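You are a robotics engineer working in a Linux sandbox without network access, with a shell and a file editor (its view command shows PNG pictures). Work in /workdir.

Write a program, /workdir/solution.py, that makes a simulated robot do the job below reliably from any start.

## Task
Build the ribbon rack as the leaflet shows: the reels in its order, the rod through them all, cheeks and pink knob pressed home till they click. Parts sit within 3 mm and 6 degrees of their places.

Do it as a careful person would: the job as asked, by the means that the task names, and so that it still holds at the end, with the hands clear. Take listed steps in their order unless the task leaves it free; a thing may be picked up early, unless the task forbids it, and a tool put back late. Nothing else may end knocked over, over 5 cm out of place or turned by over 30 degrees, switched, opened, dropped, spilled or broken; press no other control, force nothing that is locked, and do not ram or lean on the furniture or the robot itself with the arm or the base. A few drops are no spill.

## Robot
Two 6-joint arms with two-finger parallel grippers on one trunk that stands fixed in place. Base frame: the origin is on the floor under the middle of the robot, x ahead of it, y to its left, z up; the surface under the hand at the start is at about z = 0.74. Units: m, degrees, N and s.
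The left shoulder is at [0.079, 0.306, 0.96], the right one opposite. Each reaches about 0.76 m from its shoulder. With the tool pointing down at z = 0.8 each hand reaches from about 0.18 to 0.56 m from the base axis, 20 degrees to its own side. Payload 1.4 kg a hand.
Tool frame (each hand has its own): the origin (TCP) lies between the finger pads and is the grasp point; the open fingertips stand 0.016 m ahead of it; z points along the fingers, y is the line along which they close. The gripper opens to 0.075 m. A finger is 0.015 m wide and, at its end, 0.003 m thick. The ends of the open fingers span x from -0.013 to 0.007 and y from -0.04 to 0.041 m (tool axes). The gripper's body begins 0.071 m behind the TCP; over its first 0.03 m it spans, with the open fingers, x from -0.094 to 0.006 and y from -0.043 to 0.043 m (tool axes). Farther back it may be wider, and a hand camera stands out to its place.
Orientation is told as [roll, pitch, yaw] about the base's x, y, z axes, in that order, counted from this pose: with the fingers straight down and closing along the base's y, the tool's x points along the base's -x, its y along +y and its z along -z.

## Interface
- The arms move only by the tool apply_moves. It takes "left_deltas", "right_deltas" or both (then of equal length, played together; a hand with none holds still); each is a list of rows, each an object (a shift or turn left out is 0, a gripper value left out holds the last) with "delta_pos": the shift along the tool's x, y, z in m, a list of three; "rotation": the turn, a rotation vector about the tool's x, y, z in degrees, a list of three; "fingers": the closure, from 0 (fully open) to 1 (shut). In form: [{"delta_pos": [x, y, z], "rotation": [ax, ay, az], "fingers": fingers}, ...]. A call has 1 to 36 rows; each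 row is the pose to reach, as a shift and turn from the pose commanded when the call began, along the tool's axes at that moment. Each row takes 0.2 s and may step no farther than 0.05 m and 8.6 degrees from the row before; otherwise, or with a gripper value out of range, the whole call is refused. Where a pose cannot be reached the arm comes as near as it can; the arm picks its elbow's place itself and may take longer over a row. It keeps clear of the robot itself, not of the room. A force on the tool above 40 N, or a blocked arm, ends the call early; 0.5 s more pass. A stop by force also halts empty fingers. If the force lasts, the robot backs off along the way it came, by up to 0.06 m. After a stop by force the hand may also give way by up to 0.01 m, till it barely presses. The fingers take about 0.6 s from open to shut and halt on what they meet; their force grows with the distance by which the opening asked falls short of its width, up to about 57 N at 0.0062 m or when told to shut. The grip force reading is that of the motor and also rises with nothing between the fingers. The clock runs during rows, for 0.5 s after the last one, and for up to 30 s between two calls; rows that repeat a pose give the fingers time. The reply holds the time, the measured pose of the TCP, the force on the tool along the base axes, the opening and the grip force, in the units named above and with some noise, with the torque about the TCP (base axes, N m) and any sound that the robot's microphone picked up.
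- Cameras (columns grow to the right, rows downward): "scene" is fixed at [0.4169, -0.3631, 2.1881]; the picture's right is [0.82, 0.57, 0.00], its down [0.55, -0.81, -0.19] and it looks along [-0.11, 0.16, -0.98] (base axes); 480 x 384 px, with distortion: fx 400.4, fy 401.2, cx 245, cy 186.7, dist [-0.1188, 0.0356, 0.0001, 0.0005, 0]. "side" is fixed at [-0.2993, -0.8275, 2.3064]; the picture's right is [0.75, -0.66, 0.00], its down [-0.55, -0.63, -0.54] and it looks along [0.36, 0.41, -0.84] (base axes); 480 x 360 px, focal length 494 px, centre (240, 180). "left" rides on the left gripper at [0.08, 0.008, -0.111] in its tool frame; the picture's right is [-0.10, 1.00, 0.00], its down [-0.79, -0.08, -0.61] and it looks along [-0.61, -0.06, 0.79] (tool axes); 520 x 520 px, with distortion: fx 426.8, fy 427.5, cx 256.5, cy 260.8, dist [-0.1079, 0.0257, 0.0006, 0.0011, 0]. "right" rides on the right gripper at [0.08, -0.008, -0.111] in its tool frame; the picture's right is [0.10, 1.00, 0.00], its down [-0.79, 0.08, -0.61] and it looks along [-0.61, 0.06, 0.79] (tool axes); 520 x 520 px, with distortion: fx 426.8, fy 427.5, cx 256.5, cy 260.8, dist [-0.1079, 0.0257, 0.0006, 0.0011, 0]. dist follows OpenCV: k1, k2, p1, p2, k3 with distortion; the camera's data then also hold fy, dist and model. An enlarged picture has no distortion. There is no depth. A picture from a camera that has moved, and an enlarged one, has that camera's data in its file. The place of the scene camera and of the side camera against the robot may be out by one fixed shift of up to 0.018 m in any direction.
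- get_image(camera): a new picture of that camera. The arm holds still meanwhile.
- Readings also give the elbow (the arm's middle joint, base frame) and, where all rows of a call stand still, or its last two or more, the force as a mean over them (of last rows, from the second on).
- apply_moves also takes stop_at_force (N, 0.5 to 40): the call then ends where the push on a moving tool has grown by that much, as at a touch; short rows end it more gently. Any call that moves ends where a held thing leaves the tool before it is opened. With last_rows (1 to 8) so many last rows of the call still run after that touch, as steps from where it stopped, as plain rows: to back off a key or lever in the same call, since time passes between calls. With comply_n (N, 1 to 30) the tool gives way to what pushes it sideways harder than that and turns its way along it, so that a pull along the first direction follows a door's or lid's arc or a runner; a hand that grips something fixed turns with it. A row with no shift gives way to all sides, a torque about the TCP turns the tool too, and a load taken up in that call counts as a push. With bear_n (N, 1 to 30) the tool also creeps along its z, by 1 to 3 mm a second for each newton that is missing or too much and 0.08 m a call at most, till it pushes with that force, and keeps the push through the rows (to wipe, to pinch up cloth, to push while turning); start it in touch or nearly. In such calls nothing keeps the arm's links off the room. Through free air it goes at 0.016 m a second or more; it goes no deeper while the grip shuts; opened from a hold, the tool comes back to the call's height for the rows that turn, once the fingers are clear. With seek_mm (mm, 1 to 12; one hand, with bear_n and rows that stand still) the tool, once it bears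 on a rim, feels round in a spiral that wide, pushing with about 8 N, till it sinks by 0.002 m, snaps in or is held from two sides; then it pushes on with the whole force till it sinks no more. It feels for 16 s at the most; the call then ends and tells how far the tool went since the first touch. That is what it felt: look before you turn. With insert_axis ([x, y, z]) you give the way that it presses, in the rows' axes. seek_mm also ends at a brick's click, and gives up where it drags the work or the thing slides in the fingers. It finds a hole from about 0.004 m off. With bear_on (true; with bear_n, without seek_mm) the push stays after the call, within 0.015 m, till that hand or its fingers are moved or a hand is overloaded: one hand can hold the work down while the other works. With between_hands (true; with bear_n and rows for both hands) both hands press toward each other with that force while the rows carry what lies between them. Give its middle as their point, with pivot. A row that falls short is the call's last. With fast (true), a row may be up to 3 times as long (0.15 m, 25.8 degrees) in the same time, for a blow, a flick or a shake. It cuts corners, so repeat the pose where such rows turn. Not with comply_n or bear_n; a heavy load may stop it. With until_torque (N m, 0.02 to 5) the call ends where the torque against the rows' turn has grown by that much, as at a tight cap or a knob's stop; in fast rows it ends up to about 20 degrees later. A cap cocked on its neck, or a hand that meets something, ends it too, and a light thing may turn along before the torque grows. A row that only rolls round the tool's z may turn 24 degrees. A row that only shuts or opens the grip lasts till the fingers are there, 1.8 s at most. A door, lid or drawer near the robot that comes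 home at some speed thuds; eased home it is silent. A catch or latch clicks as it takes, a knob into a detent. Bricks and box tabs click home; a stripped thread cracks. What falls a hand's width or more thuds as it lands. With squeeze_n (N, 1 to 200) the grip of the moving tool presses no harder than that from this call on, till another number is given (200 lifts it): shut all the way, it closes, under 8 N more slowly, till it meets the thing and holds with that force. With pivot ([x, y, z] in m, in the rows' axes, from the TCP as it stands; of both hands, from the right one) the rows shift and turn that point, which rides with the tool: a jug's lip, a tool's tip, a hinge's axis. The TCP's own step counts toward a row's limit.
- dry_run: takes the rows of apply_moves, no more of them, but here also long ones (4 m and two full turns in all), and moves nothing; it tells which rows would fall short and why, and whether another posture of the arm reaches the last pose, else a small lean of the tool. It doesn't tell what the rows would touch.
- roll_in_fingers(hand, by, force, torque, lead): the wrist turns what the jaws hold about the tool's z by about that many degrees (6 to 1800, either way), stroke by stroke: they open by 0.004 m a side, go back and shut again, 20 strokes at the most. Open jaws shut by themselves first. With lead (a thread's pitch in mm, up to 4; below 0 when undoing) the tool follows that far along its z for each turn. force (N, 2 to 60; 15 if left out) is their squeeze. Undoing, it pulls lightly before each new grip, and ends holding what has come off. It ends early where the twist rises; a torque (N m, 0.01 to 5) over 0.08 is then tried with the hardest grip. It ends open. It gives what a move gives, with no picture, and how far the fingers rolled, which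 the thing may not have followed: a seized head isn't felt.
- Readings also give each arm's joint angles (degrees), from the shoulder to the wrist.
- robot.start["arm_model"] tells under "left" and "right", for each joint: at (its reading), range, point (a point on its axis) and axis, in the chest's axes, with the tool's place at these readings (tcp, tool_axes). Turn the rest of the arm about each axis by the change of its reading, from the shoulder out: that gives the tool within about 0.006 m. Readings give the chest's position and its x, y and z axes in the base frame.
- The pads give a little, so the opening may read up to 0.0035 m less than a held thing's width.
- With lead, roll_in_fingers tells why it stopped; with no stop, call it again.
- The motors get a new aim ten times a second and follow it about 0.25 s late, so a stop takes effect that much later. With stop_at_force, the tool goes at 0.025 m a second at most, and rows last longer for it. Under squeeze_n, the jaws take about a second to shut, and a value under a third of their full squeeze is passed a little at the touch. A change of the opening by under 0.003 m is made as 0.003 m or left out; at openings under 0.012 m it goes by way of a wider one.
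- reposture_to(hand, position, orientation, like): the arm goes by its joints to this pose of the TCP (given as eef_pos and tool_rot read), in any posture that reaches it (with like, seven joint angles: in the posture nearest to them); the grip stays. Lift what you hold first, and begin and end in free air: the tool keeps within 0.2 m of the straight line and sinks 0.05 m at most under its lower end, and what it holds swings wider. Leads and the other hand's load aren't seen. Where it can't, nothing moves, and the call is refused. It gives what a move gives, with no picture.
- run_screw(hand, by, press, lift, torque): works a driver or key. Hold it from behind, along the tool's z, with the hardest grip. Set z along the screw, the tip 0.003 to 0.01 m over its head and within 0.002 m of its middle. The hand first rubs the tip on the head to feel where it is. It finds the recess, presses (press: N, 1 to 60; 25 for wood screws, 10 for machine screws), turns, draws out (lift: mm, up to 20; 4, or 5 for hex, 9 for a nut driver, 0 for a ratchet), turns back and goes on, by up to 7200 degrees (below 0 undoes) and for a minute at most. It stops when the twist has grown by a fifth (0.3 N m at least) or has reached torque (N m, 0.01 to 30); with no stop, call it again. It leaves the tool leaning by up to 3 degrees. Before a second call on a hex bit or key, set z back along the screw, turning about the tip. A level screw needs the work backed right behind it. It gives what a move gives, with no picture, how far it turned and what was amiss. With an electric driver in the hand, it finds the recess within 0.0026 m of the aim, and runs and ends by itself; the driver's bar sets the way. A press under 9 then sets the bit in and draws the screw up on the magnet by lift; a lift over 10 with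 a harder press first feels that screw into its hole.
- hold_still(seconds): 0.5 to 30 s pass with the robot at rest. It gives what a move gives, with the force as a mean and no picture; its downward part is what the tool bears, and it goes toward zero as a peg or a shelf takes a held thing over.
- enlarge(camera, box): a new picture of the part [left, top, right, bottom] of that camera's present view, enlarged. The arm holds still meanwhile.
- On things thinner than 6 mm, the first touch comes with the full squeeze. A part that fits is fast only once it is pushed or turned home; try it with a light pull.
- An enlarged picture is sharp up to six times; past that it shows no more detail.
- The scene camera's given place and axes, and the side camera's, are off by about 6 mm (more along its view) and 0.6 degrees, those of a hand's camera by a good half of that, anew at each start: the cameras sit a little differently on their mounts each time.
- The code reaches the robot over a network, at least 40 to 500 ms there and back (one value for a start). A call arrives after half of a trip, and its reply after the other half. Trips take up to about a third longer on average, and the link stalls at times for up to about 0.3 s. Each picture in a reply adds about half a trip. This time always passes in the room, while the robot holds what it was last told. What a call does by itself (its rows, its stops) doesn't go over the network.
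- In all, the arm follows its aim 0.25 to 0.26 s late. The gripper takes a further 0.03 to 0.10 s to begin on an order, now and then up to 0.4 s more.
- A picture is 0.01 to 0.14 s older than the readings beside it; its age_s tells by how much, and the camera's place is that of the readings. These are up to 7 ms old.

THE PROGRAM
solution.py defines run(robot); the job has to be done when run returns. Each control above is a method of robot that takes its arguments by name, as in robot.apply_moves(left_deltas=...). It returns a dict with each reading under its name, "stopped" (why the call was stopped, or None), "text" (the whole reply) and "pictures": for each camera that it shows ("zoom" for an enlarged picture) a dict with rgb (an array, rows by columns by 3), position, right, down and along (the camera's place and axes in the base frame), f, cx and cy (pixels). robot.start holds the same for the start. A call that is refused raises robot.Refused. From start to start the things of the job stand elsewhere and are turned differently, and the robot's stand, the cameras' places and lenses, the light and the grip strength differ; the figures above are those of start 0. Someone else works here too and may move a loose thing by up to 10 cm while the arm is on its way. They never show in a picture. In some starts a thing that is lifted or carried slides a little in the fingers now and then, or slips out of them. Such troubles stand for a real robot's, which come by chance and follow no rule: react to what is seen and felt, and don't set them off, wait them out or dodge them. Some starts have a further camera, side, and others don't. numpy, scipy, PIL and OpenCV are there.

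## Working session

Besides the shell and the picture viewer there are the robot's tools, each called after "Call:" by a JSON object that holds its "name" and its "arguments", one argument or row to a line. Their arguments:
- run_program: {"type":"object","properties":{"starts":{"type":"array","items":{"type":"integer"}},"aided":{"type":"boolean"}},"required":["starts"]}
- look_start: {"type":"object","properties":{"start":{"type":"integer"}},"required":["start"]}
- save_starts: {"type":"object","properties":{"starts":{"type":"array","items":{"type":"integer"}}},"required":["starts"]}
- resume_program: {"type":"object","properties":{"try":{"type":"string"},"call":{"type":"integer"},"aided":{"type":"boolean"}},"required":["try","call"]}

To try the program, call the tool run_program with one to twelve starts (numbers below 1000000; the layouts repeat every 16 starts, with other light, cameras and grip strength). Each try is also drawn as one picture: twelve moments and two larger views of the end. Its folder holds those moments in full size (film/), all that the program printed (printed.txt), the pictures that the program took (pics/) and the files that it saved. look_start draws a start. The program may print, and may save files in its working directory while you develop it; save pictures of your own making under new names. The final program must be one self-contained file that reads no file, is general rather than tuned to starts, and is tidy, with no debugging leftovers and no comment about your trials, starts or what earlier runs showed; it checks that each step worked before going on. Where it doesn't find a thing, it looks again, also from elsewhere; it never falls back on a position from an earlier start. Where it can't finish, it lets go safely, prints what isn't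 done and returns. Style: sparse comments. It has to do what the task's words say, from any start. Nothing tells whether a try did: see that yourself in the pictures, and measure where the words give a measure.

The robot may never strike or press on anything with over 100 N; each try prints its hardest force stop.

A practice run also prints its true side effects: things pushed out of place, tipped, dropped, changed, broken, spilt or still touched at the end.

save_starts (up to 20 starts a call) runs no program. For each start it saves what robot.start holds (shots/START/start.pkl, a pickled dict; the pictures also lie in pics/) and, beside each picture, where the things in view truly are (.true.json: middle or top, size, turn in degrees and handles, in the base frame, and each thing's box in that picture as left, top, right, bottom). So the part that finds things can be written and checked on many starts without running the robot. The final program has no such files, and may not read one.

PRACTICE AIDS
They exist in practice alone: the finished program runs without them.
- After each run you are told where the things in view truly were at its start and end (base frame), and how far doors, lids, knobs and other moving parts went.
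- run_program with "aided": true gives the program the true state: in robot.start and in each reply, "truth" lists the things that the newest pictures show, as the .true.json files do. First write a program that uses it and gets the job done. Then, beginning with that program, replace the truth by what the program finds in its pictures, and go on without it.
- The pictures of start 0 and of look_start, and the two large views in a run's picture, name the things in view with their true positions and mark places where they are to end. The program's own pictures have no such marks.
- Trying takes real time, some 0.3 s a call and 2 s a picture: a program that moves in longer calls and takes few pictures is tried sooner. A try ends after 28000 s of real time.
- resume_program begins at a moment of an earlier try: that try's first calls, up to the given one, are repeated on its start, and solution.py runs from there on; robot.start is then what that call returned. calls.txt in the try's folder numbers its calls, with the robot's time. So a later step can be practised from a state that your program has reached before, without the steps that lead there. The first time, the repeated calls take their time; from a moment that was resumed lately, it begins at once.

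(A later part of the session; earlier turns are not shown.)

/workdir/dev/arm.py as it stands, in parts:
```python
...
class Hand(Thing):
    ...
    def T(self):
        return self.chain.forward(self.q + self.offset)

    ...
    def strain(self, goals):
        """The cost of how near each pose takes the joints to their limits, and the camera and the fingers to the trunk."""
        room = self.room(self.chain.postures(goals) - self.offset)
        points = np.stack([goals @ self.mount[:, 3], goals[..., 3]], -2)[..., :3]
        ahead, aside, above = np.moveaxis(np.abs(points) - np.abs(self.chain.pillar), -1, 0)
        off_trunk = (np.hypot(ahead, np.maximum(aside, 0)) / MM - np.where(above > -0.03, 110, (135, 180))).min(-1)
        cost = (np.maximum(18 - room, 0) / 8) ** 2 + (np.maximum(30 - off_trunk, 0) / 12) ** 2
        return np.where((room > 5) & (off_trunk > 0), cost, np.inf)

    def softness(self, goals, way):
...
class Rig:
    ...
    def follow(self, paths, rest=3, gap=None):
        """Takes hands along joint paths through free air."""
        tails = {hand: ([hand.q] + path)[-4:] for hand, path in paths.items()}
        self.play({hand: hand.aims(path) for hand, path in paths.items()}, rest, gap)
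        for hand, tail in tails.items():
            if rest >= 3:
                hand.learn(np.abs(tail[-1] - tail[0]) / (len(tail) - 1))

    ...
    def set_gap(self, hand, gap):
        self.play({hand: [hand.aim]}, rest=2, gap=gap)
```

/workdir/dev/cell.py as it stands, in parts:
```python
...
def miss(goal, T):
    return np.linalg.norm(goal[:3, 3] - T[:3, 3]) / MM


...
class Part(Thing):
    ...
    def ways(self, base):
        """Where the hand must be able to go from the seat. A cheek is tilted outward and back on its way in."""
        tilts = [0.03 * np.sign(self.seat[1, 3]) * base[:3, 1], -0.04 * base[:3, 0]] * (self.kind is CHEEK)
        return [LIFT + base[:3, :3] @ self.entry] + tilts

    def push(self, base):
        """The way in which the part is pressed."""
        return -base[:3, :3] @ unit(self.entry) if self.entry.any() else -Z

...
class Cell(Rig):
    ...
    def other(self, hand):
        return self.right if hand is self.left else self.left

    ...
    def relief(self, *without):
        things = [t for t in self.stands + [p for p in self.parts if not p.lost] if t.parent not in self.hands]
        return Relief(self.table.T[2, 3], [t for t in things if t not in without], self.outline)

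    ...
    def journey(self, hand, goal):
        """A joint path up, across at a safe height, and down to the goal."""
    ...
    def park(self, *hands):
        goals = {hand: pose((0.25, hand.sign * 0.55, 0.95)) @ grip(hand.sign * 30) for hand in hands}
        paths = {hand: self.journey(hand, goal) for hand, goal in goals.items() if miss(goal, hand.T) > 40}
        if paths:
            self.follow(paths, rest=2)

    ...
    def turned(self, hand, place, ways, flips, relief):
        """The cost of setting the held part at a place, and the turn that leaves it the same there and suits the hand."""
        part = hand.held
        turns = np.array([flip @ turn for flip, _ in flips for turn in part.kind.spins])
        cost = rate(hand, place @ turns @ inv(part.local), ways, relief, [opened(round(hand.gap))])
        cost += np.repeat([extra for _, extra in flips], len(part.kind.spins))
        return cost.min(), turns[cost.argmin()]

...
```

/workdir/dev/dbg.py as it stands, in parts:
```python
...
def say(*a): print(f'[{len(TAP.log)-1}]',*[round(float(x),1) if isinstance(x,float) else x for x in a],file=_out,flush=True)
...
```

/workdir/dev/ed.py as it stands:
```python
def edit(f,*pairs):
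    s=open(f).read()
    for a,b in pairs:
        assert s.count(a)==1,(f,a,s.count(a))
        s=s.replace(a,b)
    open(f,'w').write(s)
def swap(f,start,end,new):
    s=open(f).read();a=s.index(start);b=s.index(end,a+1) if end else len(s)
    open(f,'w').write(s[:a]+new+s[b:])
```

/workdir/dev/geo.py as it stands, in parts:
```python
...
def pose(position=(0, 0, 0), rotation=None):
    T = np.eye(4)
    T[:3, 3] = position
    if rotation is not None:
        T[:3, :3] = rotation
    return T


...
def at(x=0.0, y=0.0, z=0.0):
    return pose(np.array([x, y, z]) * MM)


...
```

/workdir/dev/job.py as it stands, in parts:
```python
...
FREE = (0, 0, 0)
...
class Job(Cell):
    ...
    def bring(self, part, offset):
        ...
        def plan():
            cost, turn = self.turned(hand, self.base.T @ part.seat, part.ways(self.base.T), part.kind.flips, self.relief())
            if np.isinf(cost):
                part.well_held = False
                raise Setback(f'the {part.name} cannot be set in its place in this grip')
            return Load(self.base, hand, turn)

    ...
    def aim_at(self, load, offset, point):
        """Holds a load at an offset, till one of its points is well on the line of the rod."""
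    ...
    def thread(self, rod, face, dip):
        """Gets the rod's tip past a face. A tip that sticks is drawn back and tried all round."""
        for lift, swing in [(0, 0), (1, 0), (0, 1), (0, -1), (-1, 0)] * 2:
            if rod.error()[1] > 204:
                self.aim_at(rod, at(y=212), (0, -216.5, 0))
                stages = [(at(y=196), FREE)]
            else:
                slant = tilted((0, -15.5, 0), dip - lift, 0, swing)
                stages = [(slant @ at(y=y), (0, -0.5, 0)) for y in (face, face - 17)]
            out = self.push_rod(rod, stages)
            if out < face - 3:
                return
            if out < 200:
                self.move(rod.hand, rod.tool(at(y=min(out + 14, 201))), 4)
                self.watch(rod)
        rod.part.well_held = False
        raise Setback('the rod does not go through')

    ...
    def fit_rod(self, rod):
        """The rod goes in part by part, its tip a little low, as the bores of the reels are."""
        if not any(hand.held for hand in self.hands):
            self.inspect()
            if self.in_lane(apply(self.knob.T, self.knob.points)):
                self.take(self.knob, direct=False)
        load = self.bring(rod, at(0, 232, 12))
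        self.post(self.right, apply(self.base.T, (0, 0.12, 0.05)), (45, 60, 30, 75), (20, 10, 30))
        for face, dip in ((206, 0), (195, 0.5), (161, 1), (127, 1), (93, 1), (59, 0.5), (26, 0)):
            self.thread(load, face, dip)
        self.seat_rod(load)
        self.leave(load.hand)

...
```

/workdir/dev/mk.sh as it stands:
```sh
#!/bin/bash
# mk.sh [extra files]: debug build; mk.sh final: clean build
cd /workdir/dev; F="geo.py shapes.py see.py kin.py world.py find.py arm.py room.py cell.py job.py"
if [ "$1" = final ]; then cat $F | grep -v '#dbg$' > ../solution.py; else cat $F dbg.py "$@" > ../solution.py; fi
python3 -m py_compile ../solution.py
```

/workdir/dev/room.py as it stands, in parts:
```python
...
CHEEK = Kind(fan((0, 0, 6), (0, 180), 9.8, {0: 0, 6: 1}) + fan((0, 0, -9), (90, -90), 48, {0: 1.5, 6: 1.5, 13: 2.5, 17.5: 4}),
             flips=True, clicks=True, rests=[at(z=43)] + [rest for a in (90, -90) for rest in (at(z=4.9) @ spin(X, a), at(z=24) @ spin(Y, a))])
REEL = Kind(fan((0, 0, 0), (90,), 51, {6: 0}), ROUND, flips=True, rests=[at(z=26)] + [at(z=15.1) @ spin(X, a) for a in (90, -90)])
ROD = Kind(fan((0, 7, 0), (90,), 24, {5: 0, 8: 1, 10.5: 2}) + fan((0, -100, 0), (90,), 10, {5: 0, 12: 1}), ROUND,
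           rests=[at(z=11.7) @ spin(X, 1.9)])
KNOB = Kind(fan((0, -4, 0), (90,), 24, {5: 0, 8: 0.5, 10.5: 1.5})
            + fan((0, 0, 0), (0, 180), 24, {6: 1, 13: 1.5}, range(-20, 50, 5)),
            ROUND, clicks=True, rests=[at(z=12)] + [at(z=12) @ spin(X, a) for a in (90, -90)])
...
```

```bash
cd /workdir/dev; python3 - <<'E'
from ed import *
edit('job.py',
("[(0, 0), (1, 0), (0, 1), (0, -1), (-1, 0)] * 2","[(0, 0), (0, -1), (0, 1), (1, 0), (-1, 0)] * 2"),
("self.aim_at(rod, at(y=212), (0, -216.5, 0))\n                stages = [(at(y=196), FREE)]","self.aim_at(rod, at(0, 212, 0.7), (0, -216.5, 0))\n                stages = [(at(0, 196, 1.2), FREE)]"),
("if out < face - 3:","if out < face - 2:"),
("(59, 0.5), (26, 0))","(59, 0.5), (28, 0))"),
('''            cost, turn = self.turned(hand, self.base.T @ part.seat, part.ways(self.base.T), part.kind.flips, self.relief())
''','''            nearly = pose(-0.002 * part.push(self.base.T)) @ self.base.T @ part.seat
            cost, turn = self.turned(hand, nearly, part.ways(self.base.T), part.kind.flips, self.relief())
'''))
edit('arm.py',
('''        cost = (np.maximum(18 - room, 0) / 8) ** 2 + (np.maximum(30 - off_trunk, 0) / 12) ** 2
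        return np.where((room > 5) & (off_trunk > 0), cost, np.inf)
''','''        cost = (np.maximum(18 - room, 0) / 8) ** 2 + 5 * np.maximum(6 - room, 0) + (np.maximum(30 - off_trunk, 0) / 12) ** 2
        return np.where((room > 3) & (off_trunk > 0), cost, np.inf)
'''))
E
cat > e15.py <<'E'


SETBACKS = 20
_travel = Cell.travel
_dropped = set()
_R = []
def _dtravel(self, hand, goal, alone=True, **options):
    if not _R: _R.append(np.random.default_rng(int(TAP.start['pictures']['scene']['rgb'].sum())))
    part = hand.held
    if part and part not in _dropped and miss(goal, hand.T) > 100:
        _dropped.add(part)
        if _R[0].random() < {CHEEK: 0.3, REEL: 0.17, ROD: 0.35, KNOB: 0.35}[part.kind]:
            if alone: self.park(self.other(hand))
            path = self.journey(hand, goal)
            self.follow({hand: path[:max(2, int(len(path) * _R[0].uniform(0.15, 0.9)))]}, rest=0)
            say('DROP', part.name, part.T[:3, 3] * 1000)
            self.set_gap(hand, hand.gap + 15)
            self.set_gap(hand, 0)
    _travel(self, hand, goal, alone, **options)
Cell.travel = _dtravel
E
./mk.sh e15.py; echo ok
```

```text
ok
```

Call:
{"name": "run_program", "arguments": {
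  "starts": [48,49,50,51,52,54,55,56,57,58]
}}

```text
start 48: the program ran to its end; ended at 866 s after 370 calls; force stops 0; side effects: none; picture: runs/032_start48/film.png
truly, at the start (base frame, m): ribbon rack base middle [0.454, -0.146, 0.759], turned -90.0 degrees; red ribbon reel middle [0.467, -0.541, 0.775], turned -3.0 degrees; yellow ribbon reel middle [0.349, -0.5, 0.775], turned -3.0 degrees; green ribbon reel middle [0.474, -0.391, 0.775], turned -2.0 degrees; blue ribbon reel middle [0.353, -0.42, 0.775], turned -2.0 degrees; purple ribbon reel middle [0.471, -0.466, 0.775], turned -3.0 degrees; rack rod middle [0.328, 0.223, 0.774], turned -12.0 degrees; rack cheek middle [0.485, 0.237, 0.782], turned -102.0 degrees; rack cheek middle [0.464, 0.139, 0.782], turned -102.0 degrees; end knob middle [0.392, 0.144, 0.764], turned -12.0 degrees; ribbon rack frame parts board middle [0.416, 0.201, 0.756], turned -102.0 degrees; ribbon rack reel parts board middle [0.411, -0.463, 0.754], turned -93.0 degrees
truly, at the end (base frame, m): ribbon rack base middle [0.426, -0.107, 0.759], turned -80.0 degrees; red ribbon reel middle [0.415, -0.04, 0.787], turned 10.0 degrees; yellow ribbon reel middle [0.421, -0.074, 0.787], turned 10.0 degrees; green ribbon reel middle [0.426, -0.107, 0.787], turned 9.0 degrees; blue ribbon reel middle [0.432, -0.141, 0.787], turned 10.0 degrees; purple ribbon reel middle [0.438, -0.175, 0.787], turned 9.0 degrees; rack rod middle [0.426, -0.104, 0.79], turned 10.0 degrees; rack cheek middle [0.411, -0.019, 0.78], turned -81.0 degrees; rack cheek middle [0.441, -0.195, 0.78], turned -80.0 degrees; end knob middle [0.444, -0.212, 0.79], turned -170.0 degrees; ribbon rack reel parts board middle [0.411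, -0.463, 0.754], turned -93.0 degrees; ribbon rack frame parts board middle [0.416, 0.201, 0.756], turned -102.0 degrees
Setback: the knob has left the fingers
The rack is built.

start 49: the program ran to its end; ended at 1115 s after 396 calls; force stops 0; side effects: none; picture: runs/032_start49/film.png
truly, at the start (base frame, m): ribbon rack base middle [0.439, 0.073, 0.759], turned -110.0 degrees; red ribbon reel middle [0.49, -0.326, 0.775], turned -1.0 degrees; yellow ribbon reel middle [0.371, -0.289, 0.775], turned -1.0 degrees; green ribbon reel middle [0.493, -0.176, 0.775], turned 0.0 degrees; blue ribbon reel middle [0.372, -0.209, 0.775], turned -1.0 degrees; purple ribbon reel middle [0.491, -0.251, 0.775], turned -1.0 degrees; rack rod middle [0.319, 0.402, 0.774], turned -10.0 degrees; rack cheek middle [0.476, 0.42, 0.782], turned -100.0 degrees; rack cheek middle [0.458, 0.322, 0.782], turned -100.0 degrees; end knob middle [0.386, 0.325, 0.764], turned -10.0 degrees; ribbon rack frame parts board middle [0.408, 0.382, 0.756], turned -100.0 degrees; ribbon rack reel parts board middle [0.431, -0.25, 0.754], turned -91.0 degrees; doll quilt middle [0.641, -0.482, 0.759], its own corners [[0.617, -0.525, 0.741], [0.552, -0.471, 0.741], [0.772, -0.483, 0.741], [0.724, -0.597, 0.741]], 26% lying open
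truly, at the end (base frame, m): ribbon rack base middle [0.421, 0.029, 0.759], turned -121.0 degrees; red ribbon reel middle [0.49, -0.326, 0.775], turned -1.0 degrees; yellow ribbon reel middle [0.371, -0.289, 0.775], turned -1.0 degrees; green ribbon reel middle [0.493, -0.176, 0.775], turned 0.0 degrees; blue ribbon reel middle [0.372, -0.209, 0.775], turned -1.0 degrees; purple ribbon reel middle [0.491, -0.251, 0.775], turned -1.0 degrees; rack rod middle [0.319, 0.402, 0.774], turned -10.0 degrees; rack cheek middle [0.65, 0.067, 0.772], turned -108.0 degrees; rack cheek middle [0.375, -0.047, 0.78], turned 60.0 degrees; end knob middle [0.385, 0.325, 0.764], turned -10.0 degrees; ribbon rack frame parts board middle [0.408, 0.382, 0.756], turned -100.0 degrees; ribbon rack reel parts board middle [0.431, -0.25, 0.754], turned -91.0 degrees; doll quilt middle [0.641, -0.482, 0.759], its own corners [[0.617, -0.525, 0.741], [0.552, -0.471, 0.741], [0.772, -0.483, 0.741], [0.724, -0.597, 0.741]], 26% lying open
Setback: the right cheek has left the fingers
Setback: a pose was out of reach
Setback: a pose was out of reach
Setback: a pose was out of reach
Setback: a pose was out of reach
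Setback: the left cheek has left the fingers
Setback: no hand can take the left cheek
Setback: no hand can take the left cheek
Setback: no hand can take the left cheek
Setback: no hand can take the left cheek
Setback: no hand can take the left cheek
Setback: no hand can take the left cheek
Setback: no hand can take the left cheek
Setback: no hand can take the left cheek
Setback: no hand can take the left cheek
Setback: no hand can take the left cheek
Setback: no hand can take the left cheek
Setback: no hand can take the left cheek
Setback: no hand can take the left cheek
Setback: no hand can take the left cheek
Not fitted: left cheek, red reel, yellow reel, green reel, blue reel, purple reel, rod, knob

start 50: the program ran to its end; ended at 1271 s after 550 calls; force stops 0; side effects: none; picture: runs/032_start50/film.png
truly, at the start (base frame, m): ribbon rack base middle [0.564, 0.041, 0.759], turned -94.0 degrees; red ribbon reel middle [0.569, -0.336, 0.775], turned 1.0 degrees; yellow ribbon reel middle [0.449, -0.302, 0.775], turned 1.0 degrees; green ribbon reel middle [0.568, -0.186, 0.775], turned 2.0 degrees; blue ribbon reel middle [0.448, -0.222, 0.775], turned 1.0 degrees; purple ribbon reel middle [0.568, -0.261, 0.775], turned 1.0 degrees; rack rod middle [0.422, 0.355, 0.774], turned 6.0 degrees; rack cheek middle [0.568, 0.417, 0.782], turned -84.0 degrees; rack cheek middle [0.578, 0.317, 0.782], turned -84.0 degrees; end knob middle [0.507, 0.3, 0.764], turned 6.0 degrees; ribbon rack reel parts board middle [0.508, -0.262, 0.754], turned -89.0 degrees; ribbon rack frame parts board middle [0.513, 0.361, 0.756], turned -84.0 degrees
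truly, at the end (base frame, m): ribbon rack base middle [0.442, 0.026, 0.759], turned -84.0 degrees; red ribbon reel middle [0.434, 0.094, 0.787], turned 6.0 degrees; yellow ribbon reel middle [0.438, 0.06, 0.787], turned 6.0 degrees; green ribbon reel middle [0.442, 0.026, 0.787], turned 6.0 degrees; blue ribbon reel middle [0.445, -0.007, 0.787], turned 6.0 degrees; purple ribbon reel middle [0.449, -0.041, 0.787], turned -174.0 degrees; rack rod middle [0.441, 0.029, 0.79], turned 6.0 degrees; rack cheek middle [0.432, 0.115, 0.78], turned -84.0 degrees; rack cheek middle [0.451, -0.062, 0.78], turned -84.0 degrees; end knob middle [0.453, -0.079, 0.79], turned -174.0 degrees; ribbon rack frame parts board middle [0.513, 0.361, 0.756], turned -84.0 degrees; ribbon rack reel parts board middle [0.509, -0.262, 0.754], turned -89.0 degrees
Setback: the left cheek has left the fingers
Setback: no grip on the left cheek suits its place
Setback: no grip on the left cheek suits its place
The rack is built.

start 51: the program ran to its end; ended at 3717 s after 1319 calls; force stops 0; side effects: none; picture: runs/032_start51/film.png
truly, at the start (base frame, m): ribbon rack base middle [0.509, 0.02, 0.759], turned -112.0 degrees; red ribbon reel middle [0.533, -0.371, 0.775], turned -3.0 degrees; yellow ribbon reel middle [0.415, -0.328, 0.775], turned -3.0 degrees; green ribbon reel middle [0.542, -0.221, 0.775], turned -3.0 degrees; blue ribbon reel middle [0.42, -0.248, 0.775], turned -3.0 degrees; purple ribbon reel middle [0.537, -0.296, 0.775], turned -3.0 degrees; rack rod middle [0.388, 0.337, 0.774], turned 7.0 degrees; rack cheek middle [0.532, 0.402, 0.782], turned -83.0 degrees; rack cheek middle [0.544, 0.302, 0.782], turned -83.0 degrees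; end knob middle [0.474, 0.284, 0.764], turned 7.0 degrees; ribbon rack frame parts board middle [0.479, 0.345, 0.756], turned -83.0 degrees; ribbon rack reel parts board middle [0.477, -0.292, 0.754], turned -93.0 degrees
truly, at the end (base frame, m): ribbon rack base middle [0.389, -0.003, 0.759], turned -90.0 degrees; red ribbon reel middle [0.533, -0.371, 0.775], turned -3.0 degrees; yellow ribbon reel middle [0.415, -0.328, 0.775], turned -3.0 degrees; green ribbon reel middle [0.542, -0.221, 0.775], turned -3.0 degrees; blue ribbon reel middle [0.42, -0.248, 0.775], turned -3.0 degrees; purple ribbon reel middle [0.537, -0.296, 0.775], turned -3.0 degrees; rack rod middle [0.388, 0.338, 0.774], turned 7.0 degrees; rack cheek middle [0.539, 0.403, 0.789], turned -83.0 degrees; rack cheek middle [0.389, -0.092, 0.78], turned -91.0 degrees; end knob middle [0.474, 0.285, 0.764], turned 7.0 degrees; ribbon rack reel parts board middle [0.477, -0.292, 0.754], turned -93.0 degrees; ribbon rack frame parts board middle [0.478, 0.345, 0.756], turned -83.0 degrees
Setback: the left cheek has left the fingers
Setback: a pose was out of reach
Setback: a pose was out of reach
Setback: a pose was out of reach
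Setback: a pose was out of reach
Setback: a pose was out of reach
Setback: a pose was out of reach
Setback: a pose was out of reach
Setback: a pose was out of reach
Setback: a pose was out of reach
Setback: a pose was out of reach
Setback: a pose was out of reach
Setback: a pose was out of reach
Setback: a pose was out of reach
Setback: a pose was out of reach
Setback: a pose was out of reach
Setback: a pose was out of reach
Setback: a pose was out of reach
Setback: a pose was out of reach
Setback: a pose was out of reach
Not fitted: left cheek, red reel, yellow reel, green reel, blue reel, purple reel, rod, knob

start 52: the program ran to its end; ended at 643 s after 287 calls; force stops 0; side effects: none; picture: runs/032_start52/film.png
truly, at the start (base frame, m): ribbon rack base middle [0.385, 0.003, 0.759], turned -94.0 degrees; red ribbon reel middle [0.413, -0.391, 0.775], turned 2.0 degrees; yellow ribbon reel middle [0.292, -0.359, 0.775], turned 2.0 degrees; green ribbon reel middle [0.408, -0.241, 0.775], turned 2.0 degrees; blue ribbon reel middle [0.289, -0.279, 0.775], turned 2.0 degrees; purple ribbon reel middle [0.411, -0.316, 0.775], turned 2.0 degrees; rack rod middle [0.297, 0.33, 0.774], turned 17.0 degrees; rack cheek middle [0.428, 0.42, 0.782], turned -73.0 degrees; rack cheek middle [0.457, 0.324, 0.782], turned -73.0 degrees; end knob middle [0.391, 0.293, 0.764], turned 17.0 degrees; ribbon rack frame parts board middle [0.385, 0.354, 0.756], turned -73.0 degrees; ribbon rack reel parts board middle [0.351, -0.318, 0.754], turned -88.0 degrees; leaflet middle [0.72, 0.015, 0.873], turned -93.0 degrees
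truly, at the end (base frame, m): ribbon rack base middle [0.383, 0.003, 0.759], turned -94.0 degrees; red ribbon reel middle [0.388, 0.07, 0.787], turned -4.0 degrees; yellow ribbon reel middle [0.386, 0.036, 0.787], turned -4.0 degrees; green ribbon reel middle [0.383, 0.003, 0.787], turned -4.0 degrees; blue ribbon reel middle [0.381, -0.031, 0.787], turned -4.0 degrees; purple ribbon reel middle [0.379, -0.066, 0.787], turned -4.0 degrees; rack rod middle [0.384, 0.006, 0.79], turned -4.0 degrees; rack cheek middle [0.389, 0.092, 0.78], turned -95.0 degrees; rack cheek middle [0.377, -0.086, 0.78], turned -93.0 degrees; end knob middle [0.376, -0.103, 0.79], turned -4.0 degrees; ribbon rack frame parts board middle [0.385, 0.354, 0.756], turned -73.0 degrees; ribbon rack reel parts board middle [0.351, -0.318, 0.754], turned -89.0 degrees; doll quilt middle [0.591, -0.532, 0.759], its own corners [[0.567, -0.575, 0.741], [0.502, -0.521, 0.741], [0.722, -0.533, 0.741], [0.674, -0.647, 0.741]], 26% lying open
The rack is built.

start 54: the program ran to its end; ended at 785 s after 336 calls; force stops 0; side effects: none; picture: runs/032_start54/film.png
truly, at the start (base frame, m): ribbon rack base middle [0.473, 0.003, 0.759], turned -79.0 degrees; red ribbon reel middle [0.468, -0.371, 0.775], turned -4.0 degrees; yellow ribbon reel middle [0.351, -0.328, 0.775], turned -4.0 degrees; green ribbon reel middle [0.479, -0.222, 0.775], turned -3.0 degrees; blue ribbon reel middle [0.357, -0.248, 0.775], turned -4.0 degrees; purple ribbon reel middle [0.473, -0.296, 0.775], turned -4.0 degrees; rack rod middle [0.317, 0.354, 0.774], turned -4.0 degrees; rack cheek middle [0.47, 0.391, 0.782], turned -94.0 degrees; rack cheek middle [0.464, 0.291, 0.782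], turned -94.0 degrees; end knob middle [0.391, 0.286, 0.764], turned -4.0 degrees; ribbon rack reel parts board middle [0.414, -0.292, 0.754], turned -94.0 degrees; ribbon rack frame parts board middle [0.407, 0.345, 0.756], turned -94.0 degrees
truly, at the end (base frame, m): ribbon rack base middle [0.357, 0.024, 0.759], turned -79.0 degrees; red ribbon reel middle [0.344, 0.091, 0.787], turned 11.0 degrees; yellow ribbon reel middle [0.35, 0.058, 0.787], turned 11.0 degrees; green ribbon reel middle [0.357, 0.024, 0.787], turned 11.0 degrees; blue ribbon reel middle [0.363, -0.01, 0.787], turned 11.0 degrees; purple ribbon reel middle [0.37, -0.043, 0.787], turned -169.0 degrees; rack rod middle [0.356, 0.027, 0.79], turned 11.0 degrees; rack cheek middle [0.34, 0.111, 0.78], turned -80.0 degrees; rack cheek middle [0.373, -0.063, 0.78], turned -79.0 degrees; end knob middle [0.377, -0.081, 0.79], turned 11.0 degrees; ribbon rack frame parts board middle [0.407, 0.345, 0.756], turned -94.0 degrees; ribbon rack reel parts board middle [0.414, -0.292, 0.754], turned -94.0 degrees; doll quilt middle [0.641, -0.532, 0.759], its own corners [[0.617, -0.575, 0.741], [0.552, -0.521, 0.741], [0.772, -0.533, 0.741], [0.724, -0.647, 0.741]], 26% lying open
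The rack is built.

start 55: the program ran to its end; ended at 3194 s after 1333 calls; force stops 0; side effects: none; picture: runs/032_start55/film.png
truly, at the start (base frame, m): ribbon rack base middle [0.518, -0.138, 0.759], turned -84.0 degrees; red ribbon reel middle [0.512, -0.533, 0.775], turned 1.0 degrees; yellow ribbon reel middle [0.392, -0.499, 0.775], turned 1.0 degrees; green ribbon reel middle [0.511, -0.383, 0.775], turned 1.0 degrees; blue ribbon reel middle [0.391, -0.419, 0.775], turned 1.0 degrees; purple ribbon reel middle [0.511, -0.458, 0.775], turned 1.0 degrees; rack rod middle [0.364, 0.163, 0.774], turned 5.0 degrees; rack cheek middle [0.51, 0.223, 0.782], turned -85.0 degrees; rack cheek middle [0.519, 0.123, 0.782], turned -85.0 degrees; end knob middle [0.449, 0.107, 0.764], turned 5.0 degrees; ribbon rack frame parts board middle [0.455, 0.168, 0.756], turned -85.0 degrees; ribbon rack reel parts board middle [0.451, -0.458, 0.754], turned -89.0 degrees
truly, at the end (base frame, m): ribbon rack base middle [0.451, -0.115, 0.759], turned -77.0 degrees; red ribbon reel middle [0.436, -0.049, 0.787], turned 13.0 degrees; yellow ribbon reel middle [0.473, -0.269, 0.755], turned -92.0 degrees; green ribbon reel middle [0.511, -0.383, 0.775], turned -179.0 degrees; blue ribbon reel middle [0.391, -0.419, 0.775], turned 0.0 degrees; purple ribbon reel middle [0.512, -0.458, 0.775], turned 0.0 degrees; rack rod middle [0.364, 0.163, 0.774], turned 5.0 degrees; rack cheek middle [0.431, -0.029, 0.78], turned -77.0 degrees; rack cheek middle [0.471, -0.202, 0.78], turned -77.0 degrees; end knob middle [0.449, 0.107, 0.764], turned 5.0 degrees; ribbon rack reel parts board middle [0.452, -0.459, 0.754], turned -89.0 degrees
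Setback: the right cheek has left the fingers
Setback: the yellow reel has left the fingers
Setback: the yellow reel is nowhere to be seen
Setback: the yellow reel is nowhere to be seen
Setback: the yellow reel is nowhere to be seen
Setback: the yellow reel is nowhere to be seen
Setback: the yellow reel is nowhere to be seen
Setback: the yellow reel is nowhere to be seen
Setback: the yellow reel is nowhere to be seen
Setback: the yellow reel is nowhere to be seen
Setback: the yellow reel is nowhere to be seen
Setback: the yellow reel is nowhere to be seen
Setback: the yellow reel is nowhere to be seen
Setback: the yellow reel is nowhere to be seen
Setback: the yellow reel is nowhere to be seen
Setback: the yellow reel is nowhere to be seen
Setback: the yellow reel is nowhere to be seen
Setback: the yellow reel is nowhere to be seen
Setback: the yellow reel is nowhere to be seen
Setback: the yellow reel is nowhere to be seen
Not fitted: yellow reel, green reel, blue reel, purple reel, rod, knob

start 56: the program ran to its end; ended at 1506 s after 602 calls; force stops 0; side effects: none; picture: runs/032_start56/film.png
truly, at the start (base frame, m): ribbon rack base middle [0.484, -0.051, 0.759], turned -92.0 degrees; red ribbon reel middle [0.517, -0.417, 0.775], turned -7.0 degrees; yellow ribbon reel middle [0.403, -0.367, 0.775], turned -7.0 degrees; green ribbon reel middle [0.536, -0.269, 0.775], turned -6.0 degrees; blue ribbon reel middle [0.413, -0.288, 0.775], turned -7.0 degrees; purple ribbon reel middle [0.527, -0.343, 0.775], turned -7.0 degrees; rack rod middle [0.401, 0.249, 0.774], turned 6.0 degrees; rack cheek middle [0.546, 0.31, 0.782], turned -84.0 degrees; rack cheek middle [0.556, 0.211, 0.782], turned -84.0 degrees; end knob middle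 [0.486, 0.194, 0.764], turned 6.0 degrees; ribbon rack reel parts board middle [0.467, -0.335, 0.754], turned -97.0 degrees; ribbon rack frame parts board middle [0.491, 0.254, 0.756], turned -84.0 degrees
truly, at the end (base frame, m): ribbon rack base middle [0.383, -0.032, 0.759], turned -87.0 degrees; red ribbon reel middle [0.38, 0.037, 0.787], turned 4.0 degrees; yellow ribbon reel middle [0.382, 0.002, 0.787], turned 3.0 degrees; green ribbon reel middle [0.384, -0.032, 0.787], turned 4.0 degrees; blue ribbon reel middle [0.386, -0.066, 0.787], turned 4.0 degrees; purple ribbon reel middle [0.388, -0.101, 0.787], turned 3.0 degrees; rack rod middle [0.383, -0.029, 0.79], turned 3.0 degrees; rack cheek middle [0.378, 0.057, 0.78], turned -87.0 degrees; rack cheek middle [0.389, -0.121, 0.78], turned -86.0 degrees; end knob middle [0.39, -0.138, 0.79], turned -177.0 degrees; ribbon rack reel parts board middle [0.469, -0.336, 0.754], turned -97.0 degrees; ribbon rack frame parts board middle [0.491, 0.255, 0.756], turned -84.0 degrees
Setback: the blue reel has left the fingers
Setback: the knob has left the fingers
Setback: the knob is not where it was
Setback: the fingers missed the knob
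Setback: the fingers missed the knob
Setback: the knob is not where it was
Setback: the knob lies the other way round
The rack is built.

start 57: the program ran to its end; ended at 2841 s after 1299 calls; force stops 0; side effects: none; picture: runs/032_start57/film.png
truly, at the start (base frame, m): ribbon rack base middle [0.421, -0.127, 0.759], turned -102.0 degrees; red ribbon reel middle [0.477, -0.507, 0.775], turned 5.0 degrees; yellow ribbon reel middle [0.355, -0.481, 0.775], turned 5.0 degrees; green ribbon reel middle [0.466, -0.357, 0.775], turned 5.0 degrees; blue ribbon reel middle [0.349, -0.402, 0.775], turned 5.0 degrees; purple ribbon reel middle [0.471, -0.432, 0.775], turned 5.0 degrees; rack rod middle [0.35, 0.182, 0.774], turned -2.0 degrees; rack cheek middle [0.502, 0.222, 0.782], turned -92.0 degrees; rack cheek middle [0.499, 0.123, 0.782], turned -92.0 degrees; end knob middle [0.426, 0.115, 0.764], turned -2.0 degrees; ribbon rack reel parts board middle [0.412, -0.437, 0.754], turned -86.0 degrees; ribbon rack frame parts board middle [0.441, 0.175, 0.756], turned -92.0 degrees
truly, at the end (base frame, m): ribbon rack base middle [0.417, -0.126, 0.759], turned -79.0 degrees; red ribbon reel middle [0.404, -0.059, 0.787], turned 11.0 degrees; yellow ribbon reel middle [0.415, -0.394, 0.773], turned -165.0 degrees; green ribbon reel middle [0.466, -0.357, 0.775], turned 4.0 degrees; blue ribbon reel middle [0.349, -0.402, 0.775], turned -175.0 degrees; purple ribbon reel middle [0.472, -0.432, 0.775], turned 4.0 degrees; rack rod middle [0.35, 0.182, 0.774], turned -2.0 degrees; rack cheek middle [0.4, -0.039, 0.78], turned -80.0 degrees; rack cheek middle [0.434, -0.214, 0.78], turned -78.0 degrees; end knob middle [0.426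, 0.115, 0.764], turned -2.0 degrees; ribbon rack reel parts board middle [0.412, -0.437, 0.754], turned -85.0 degrees
Setback: the yellow reel has left the fingers
Setback: the yellow reel is nowhere to be seen
Setback: the yellow reel is nowhere to be seen
Setback: the yellow reel is nowhere to be seen
Setback: the yellow reel is nowhere to be seen
Setback: the yellow reel is nowhere to be seen
Setback: the yellow reel is nowhere to be seen
Setback: the yellow reel is nowhere to be seen
Setback: the yellow reel is nowhere to be seen
Setback: the yellow reel is nowhere to be seen
Setback: the yellow reel is nowhere to be seen
Setback: the yellow reel is nowhere to be seen
Setback: the yellow reel is nowhere to be seen
Setback: the yellow reel is nowhere to be seen
Setback: the yellow reel is nowhere to be seen
Setback: the yellow reel is nowhere to be seen
Setback: the yellow reel is nowhere to be seen
Setback: the yellow reel is nowhere to be seen
Setback: the yellow reel is nowhere to be seen
Setback: the yellow reel is nowhere to be seen
Not fitted: yellow reel, green reel, blue reel, purple reel, rod, knob

start 58: the program ran to its end; ended at 814 s after 367 calls; force stops 0; side effects: none; picture: runs/032_start58/film.png
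truly, at the start (base frame, m): ribbon rack base middle [0.514, -0.039, 0.759], turned -104.0 degrees; red ribbon reel middle [0.528, -0.416, 0.775], turned 1.0 degrees; yellow ribbon reel middle [0.407, -0.384, 0.775], turned 1.0 degrees; green ribbon reel middle [0.525, -0.266, 0.775], turned 2.0 degrees; blue ribbon reel middle [0.406, -0.304, 0.775], turned 2.0 degrees; purple ribbon reel middle [0.526, -0.341, 0.775], turned 1.0 degrees; rack rod middle [0.394, 0.301, 0.774], turned -4.0 degrees; rack cheek middle [0.547, 0.337, 0.782], turned -94.0 degrees; rack cheek middle [0.541, 0.238, 0.782], turned -94.0 degrees; end knob middle [0.469, 0.232, 0.764], turned -4.0 degrees; ribbon rack frame parts board middle [0.484, 0.291, 0.756], turned -94.0 degrees; ribbon rack reel parts board middle [0.467, -0.342, 0.754], turned -89.0 degrees
truly, at the end (base frame, m): ribbon rack base middle [0.393, -0.042, 0.759], turned -95.0 degrees; red ribbon reel middle [0.528, -0.416, 0.775], turned 1.0 degrees; yellow ribbon reel middle [0.407, -0.384, 0.775], turned 1.0 degrees; green ribbon reel middle [0.525, -0.266, 0.775], turned 2.0 degrees; blue ribbon reel middle [0.406, -0.304, 0.775], turned 2.0 degrees; purple ribbon reel middle [0.526, -0.341, 0.775], turned 1.0 degrees; rack rod middle [0.394, 0.301, 0.774], turned -4.0 degrees; rack cheek middle [0.548, 0.337, 0.782], turned -94.0 degrees; rack cheek middle [0.39, -0.166, 0.759], turned 85.0 degrees; end knob middle [0.469, 0.232, 0.764], turned -4.0 degrees; ribbon rack reel parts board middle [0.467, -0.342, 0.754], turned -89.0 degrees; ribbon rack frame parts board middle [0.485, 0.291, 0.756], turned -94.0 degrees
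Setback: the right cheek has left the fingers
Setback: no grip on the right cheek suits its place
Setback: the right cheek is not where it was
Setback: no hand can take the right cheek
Setback: no hand can take the right cheek
Setback: no hand can take the right cheek
Setback: no hand can take the right cheek
Setback: no hand can take the right cheek
Setback: no hand can take the right cheek
Setback: no hand can take the right cheek
Setback: no hand can take the right cheek
Setback: no hand can take the right cheek
Setback: no hand can take the right cheek
Setback: no hand can take the right cheek
Setback: no hand can take the right cheek
Setback: no hand can take the right cheek
Setback: no hand can take the right cheek
Setback: no hand can take the right cheek
Setback: no hand can take the right cheek
Setback: no hand can take the right cheek
Not fitted: right cheek, left cheek, red reel, yellow reel, green reel, blue reel, purple reel, rod, knob
```

```bash
cd /workdir/dev; ls; wc -l geo.py shapes.py see.py kin.py world.py find.py arm.py room.py cell.py job.py; cat mk.sh o.sh e15.py
```

```text
all.sh
arm.py
bench.py
cell.py
dbg.py
dims.py
e1.py
e10.py
e11.py
e12.py
e13.py
e14.py
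e15.py
e2.py
e3.py
e4.py
e5.py
e6.py
e7.py
e8.py
e9.py
ed.py
ev.py
ev.sh
evc.py
find.py
fing.json
fing.py
flex.py
fr.py
fr2.py
fr3.py
geo.py
job.py
kin.py
lib0.py
mk.sh
mod0.py
o.sh
o1.txt
o2.txt
obs_frame.pkl
obs_frame2.pkl
obs_reels.pkl
off.py
old
par.json
par.py
reach.py
rec.py
replay.py
res.py
room.py
see.py
shapes.py
sum.py
t.py
t1.py
t10.py
t11.py
t12.py
t13.py
t14.py
t15.py
t16.py
t2.py
t20.py
t21.py
t22.py
t23.py
t24.py
t3.py
t30.py
t4.py
t5.py
t6.py
t7.py
t8.py
t9.py
tools.py
world.py
  140 geo.py
   87 shapes.py
  155 see.py
   61 kin.py
  173 world.py
  140 find.py
  227 arm.py
  118 room.py
  464 cell.py
  401 job.py
 1966 total
#!/bin/bash
# mk.sh [extra files]: debug build; mk.sh final: clean build
cd /workdir/dev; F="geo.py shapes.py see.py kin.py world.py find.py arm.py room.py cell.py job.py"
if [ "$1" = final ]; then cat $F | grep -v '#dbg$' > ../solution.py; else cat $F dbg.py "$@" > ../solution.py; fi
python3 -m py_compile ../solution.py
#!/bin/bash
# o.sh RUN [start]: short log
for d in /workdir/runs/$1_start${2:-*}; do echo "== $d"; grep -v -e '  ~' -e '  lag' -e candidate $d/out.txt | sed 's/ \+/ /g;s/\[ /[/g;s/-0\. /0. /g' | cut -c1-${W:-150}; done


SETBACKS = 20
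_travel = Cell.travel
_dropped = set()
_R = []
def _dtravel(self, hand, goal, alone=True, **options):
    if not _R: _R.append(np.random.default_rng(int(TAP.start['pictures']['scene']['rgb'].sum())))
    part = hand.held
    if part and part not in _dropped and miss(goal, hand.T) > 100:
        _dropped.add(part)
        if _R[0].random() < {CHEEK: 0.3, REEL: 0.17, ROD: 0.35, KNOB: 0.35}[part.kind]:
            if alone: self.park(self.other(hand))
            path = self.journey(hand, goal)
            self.follow({hand: path[:max(2, int(len(path) * _R[0].uniform(0.15, 0.9)))]}, rest=0)
            say('DROP', part.name, part.T[:3, 3] * 1000)
            self.set_gap(hand, hand.gap + 15)
            self.set_gap(hand, 0)
    _travel(self, hand, goal, alone, **options)
Cell.travel = _dtravel
```

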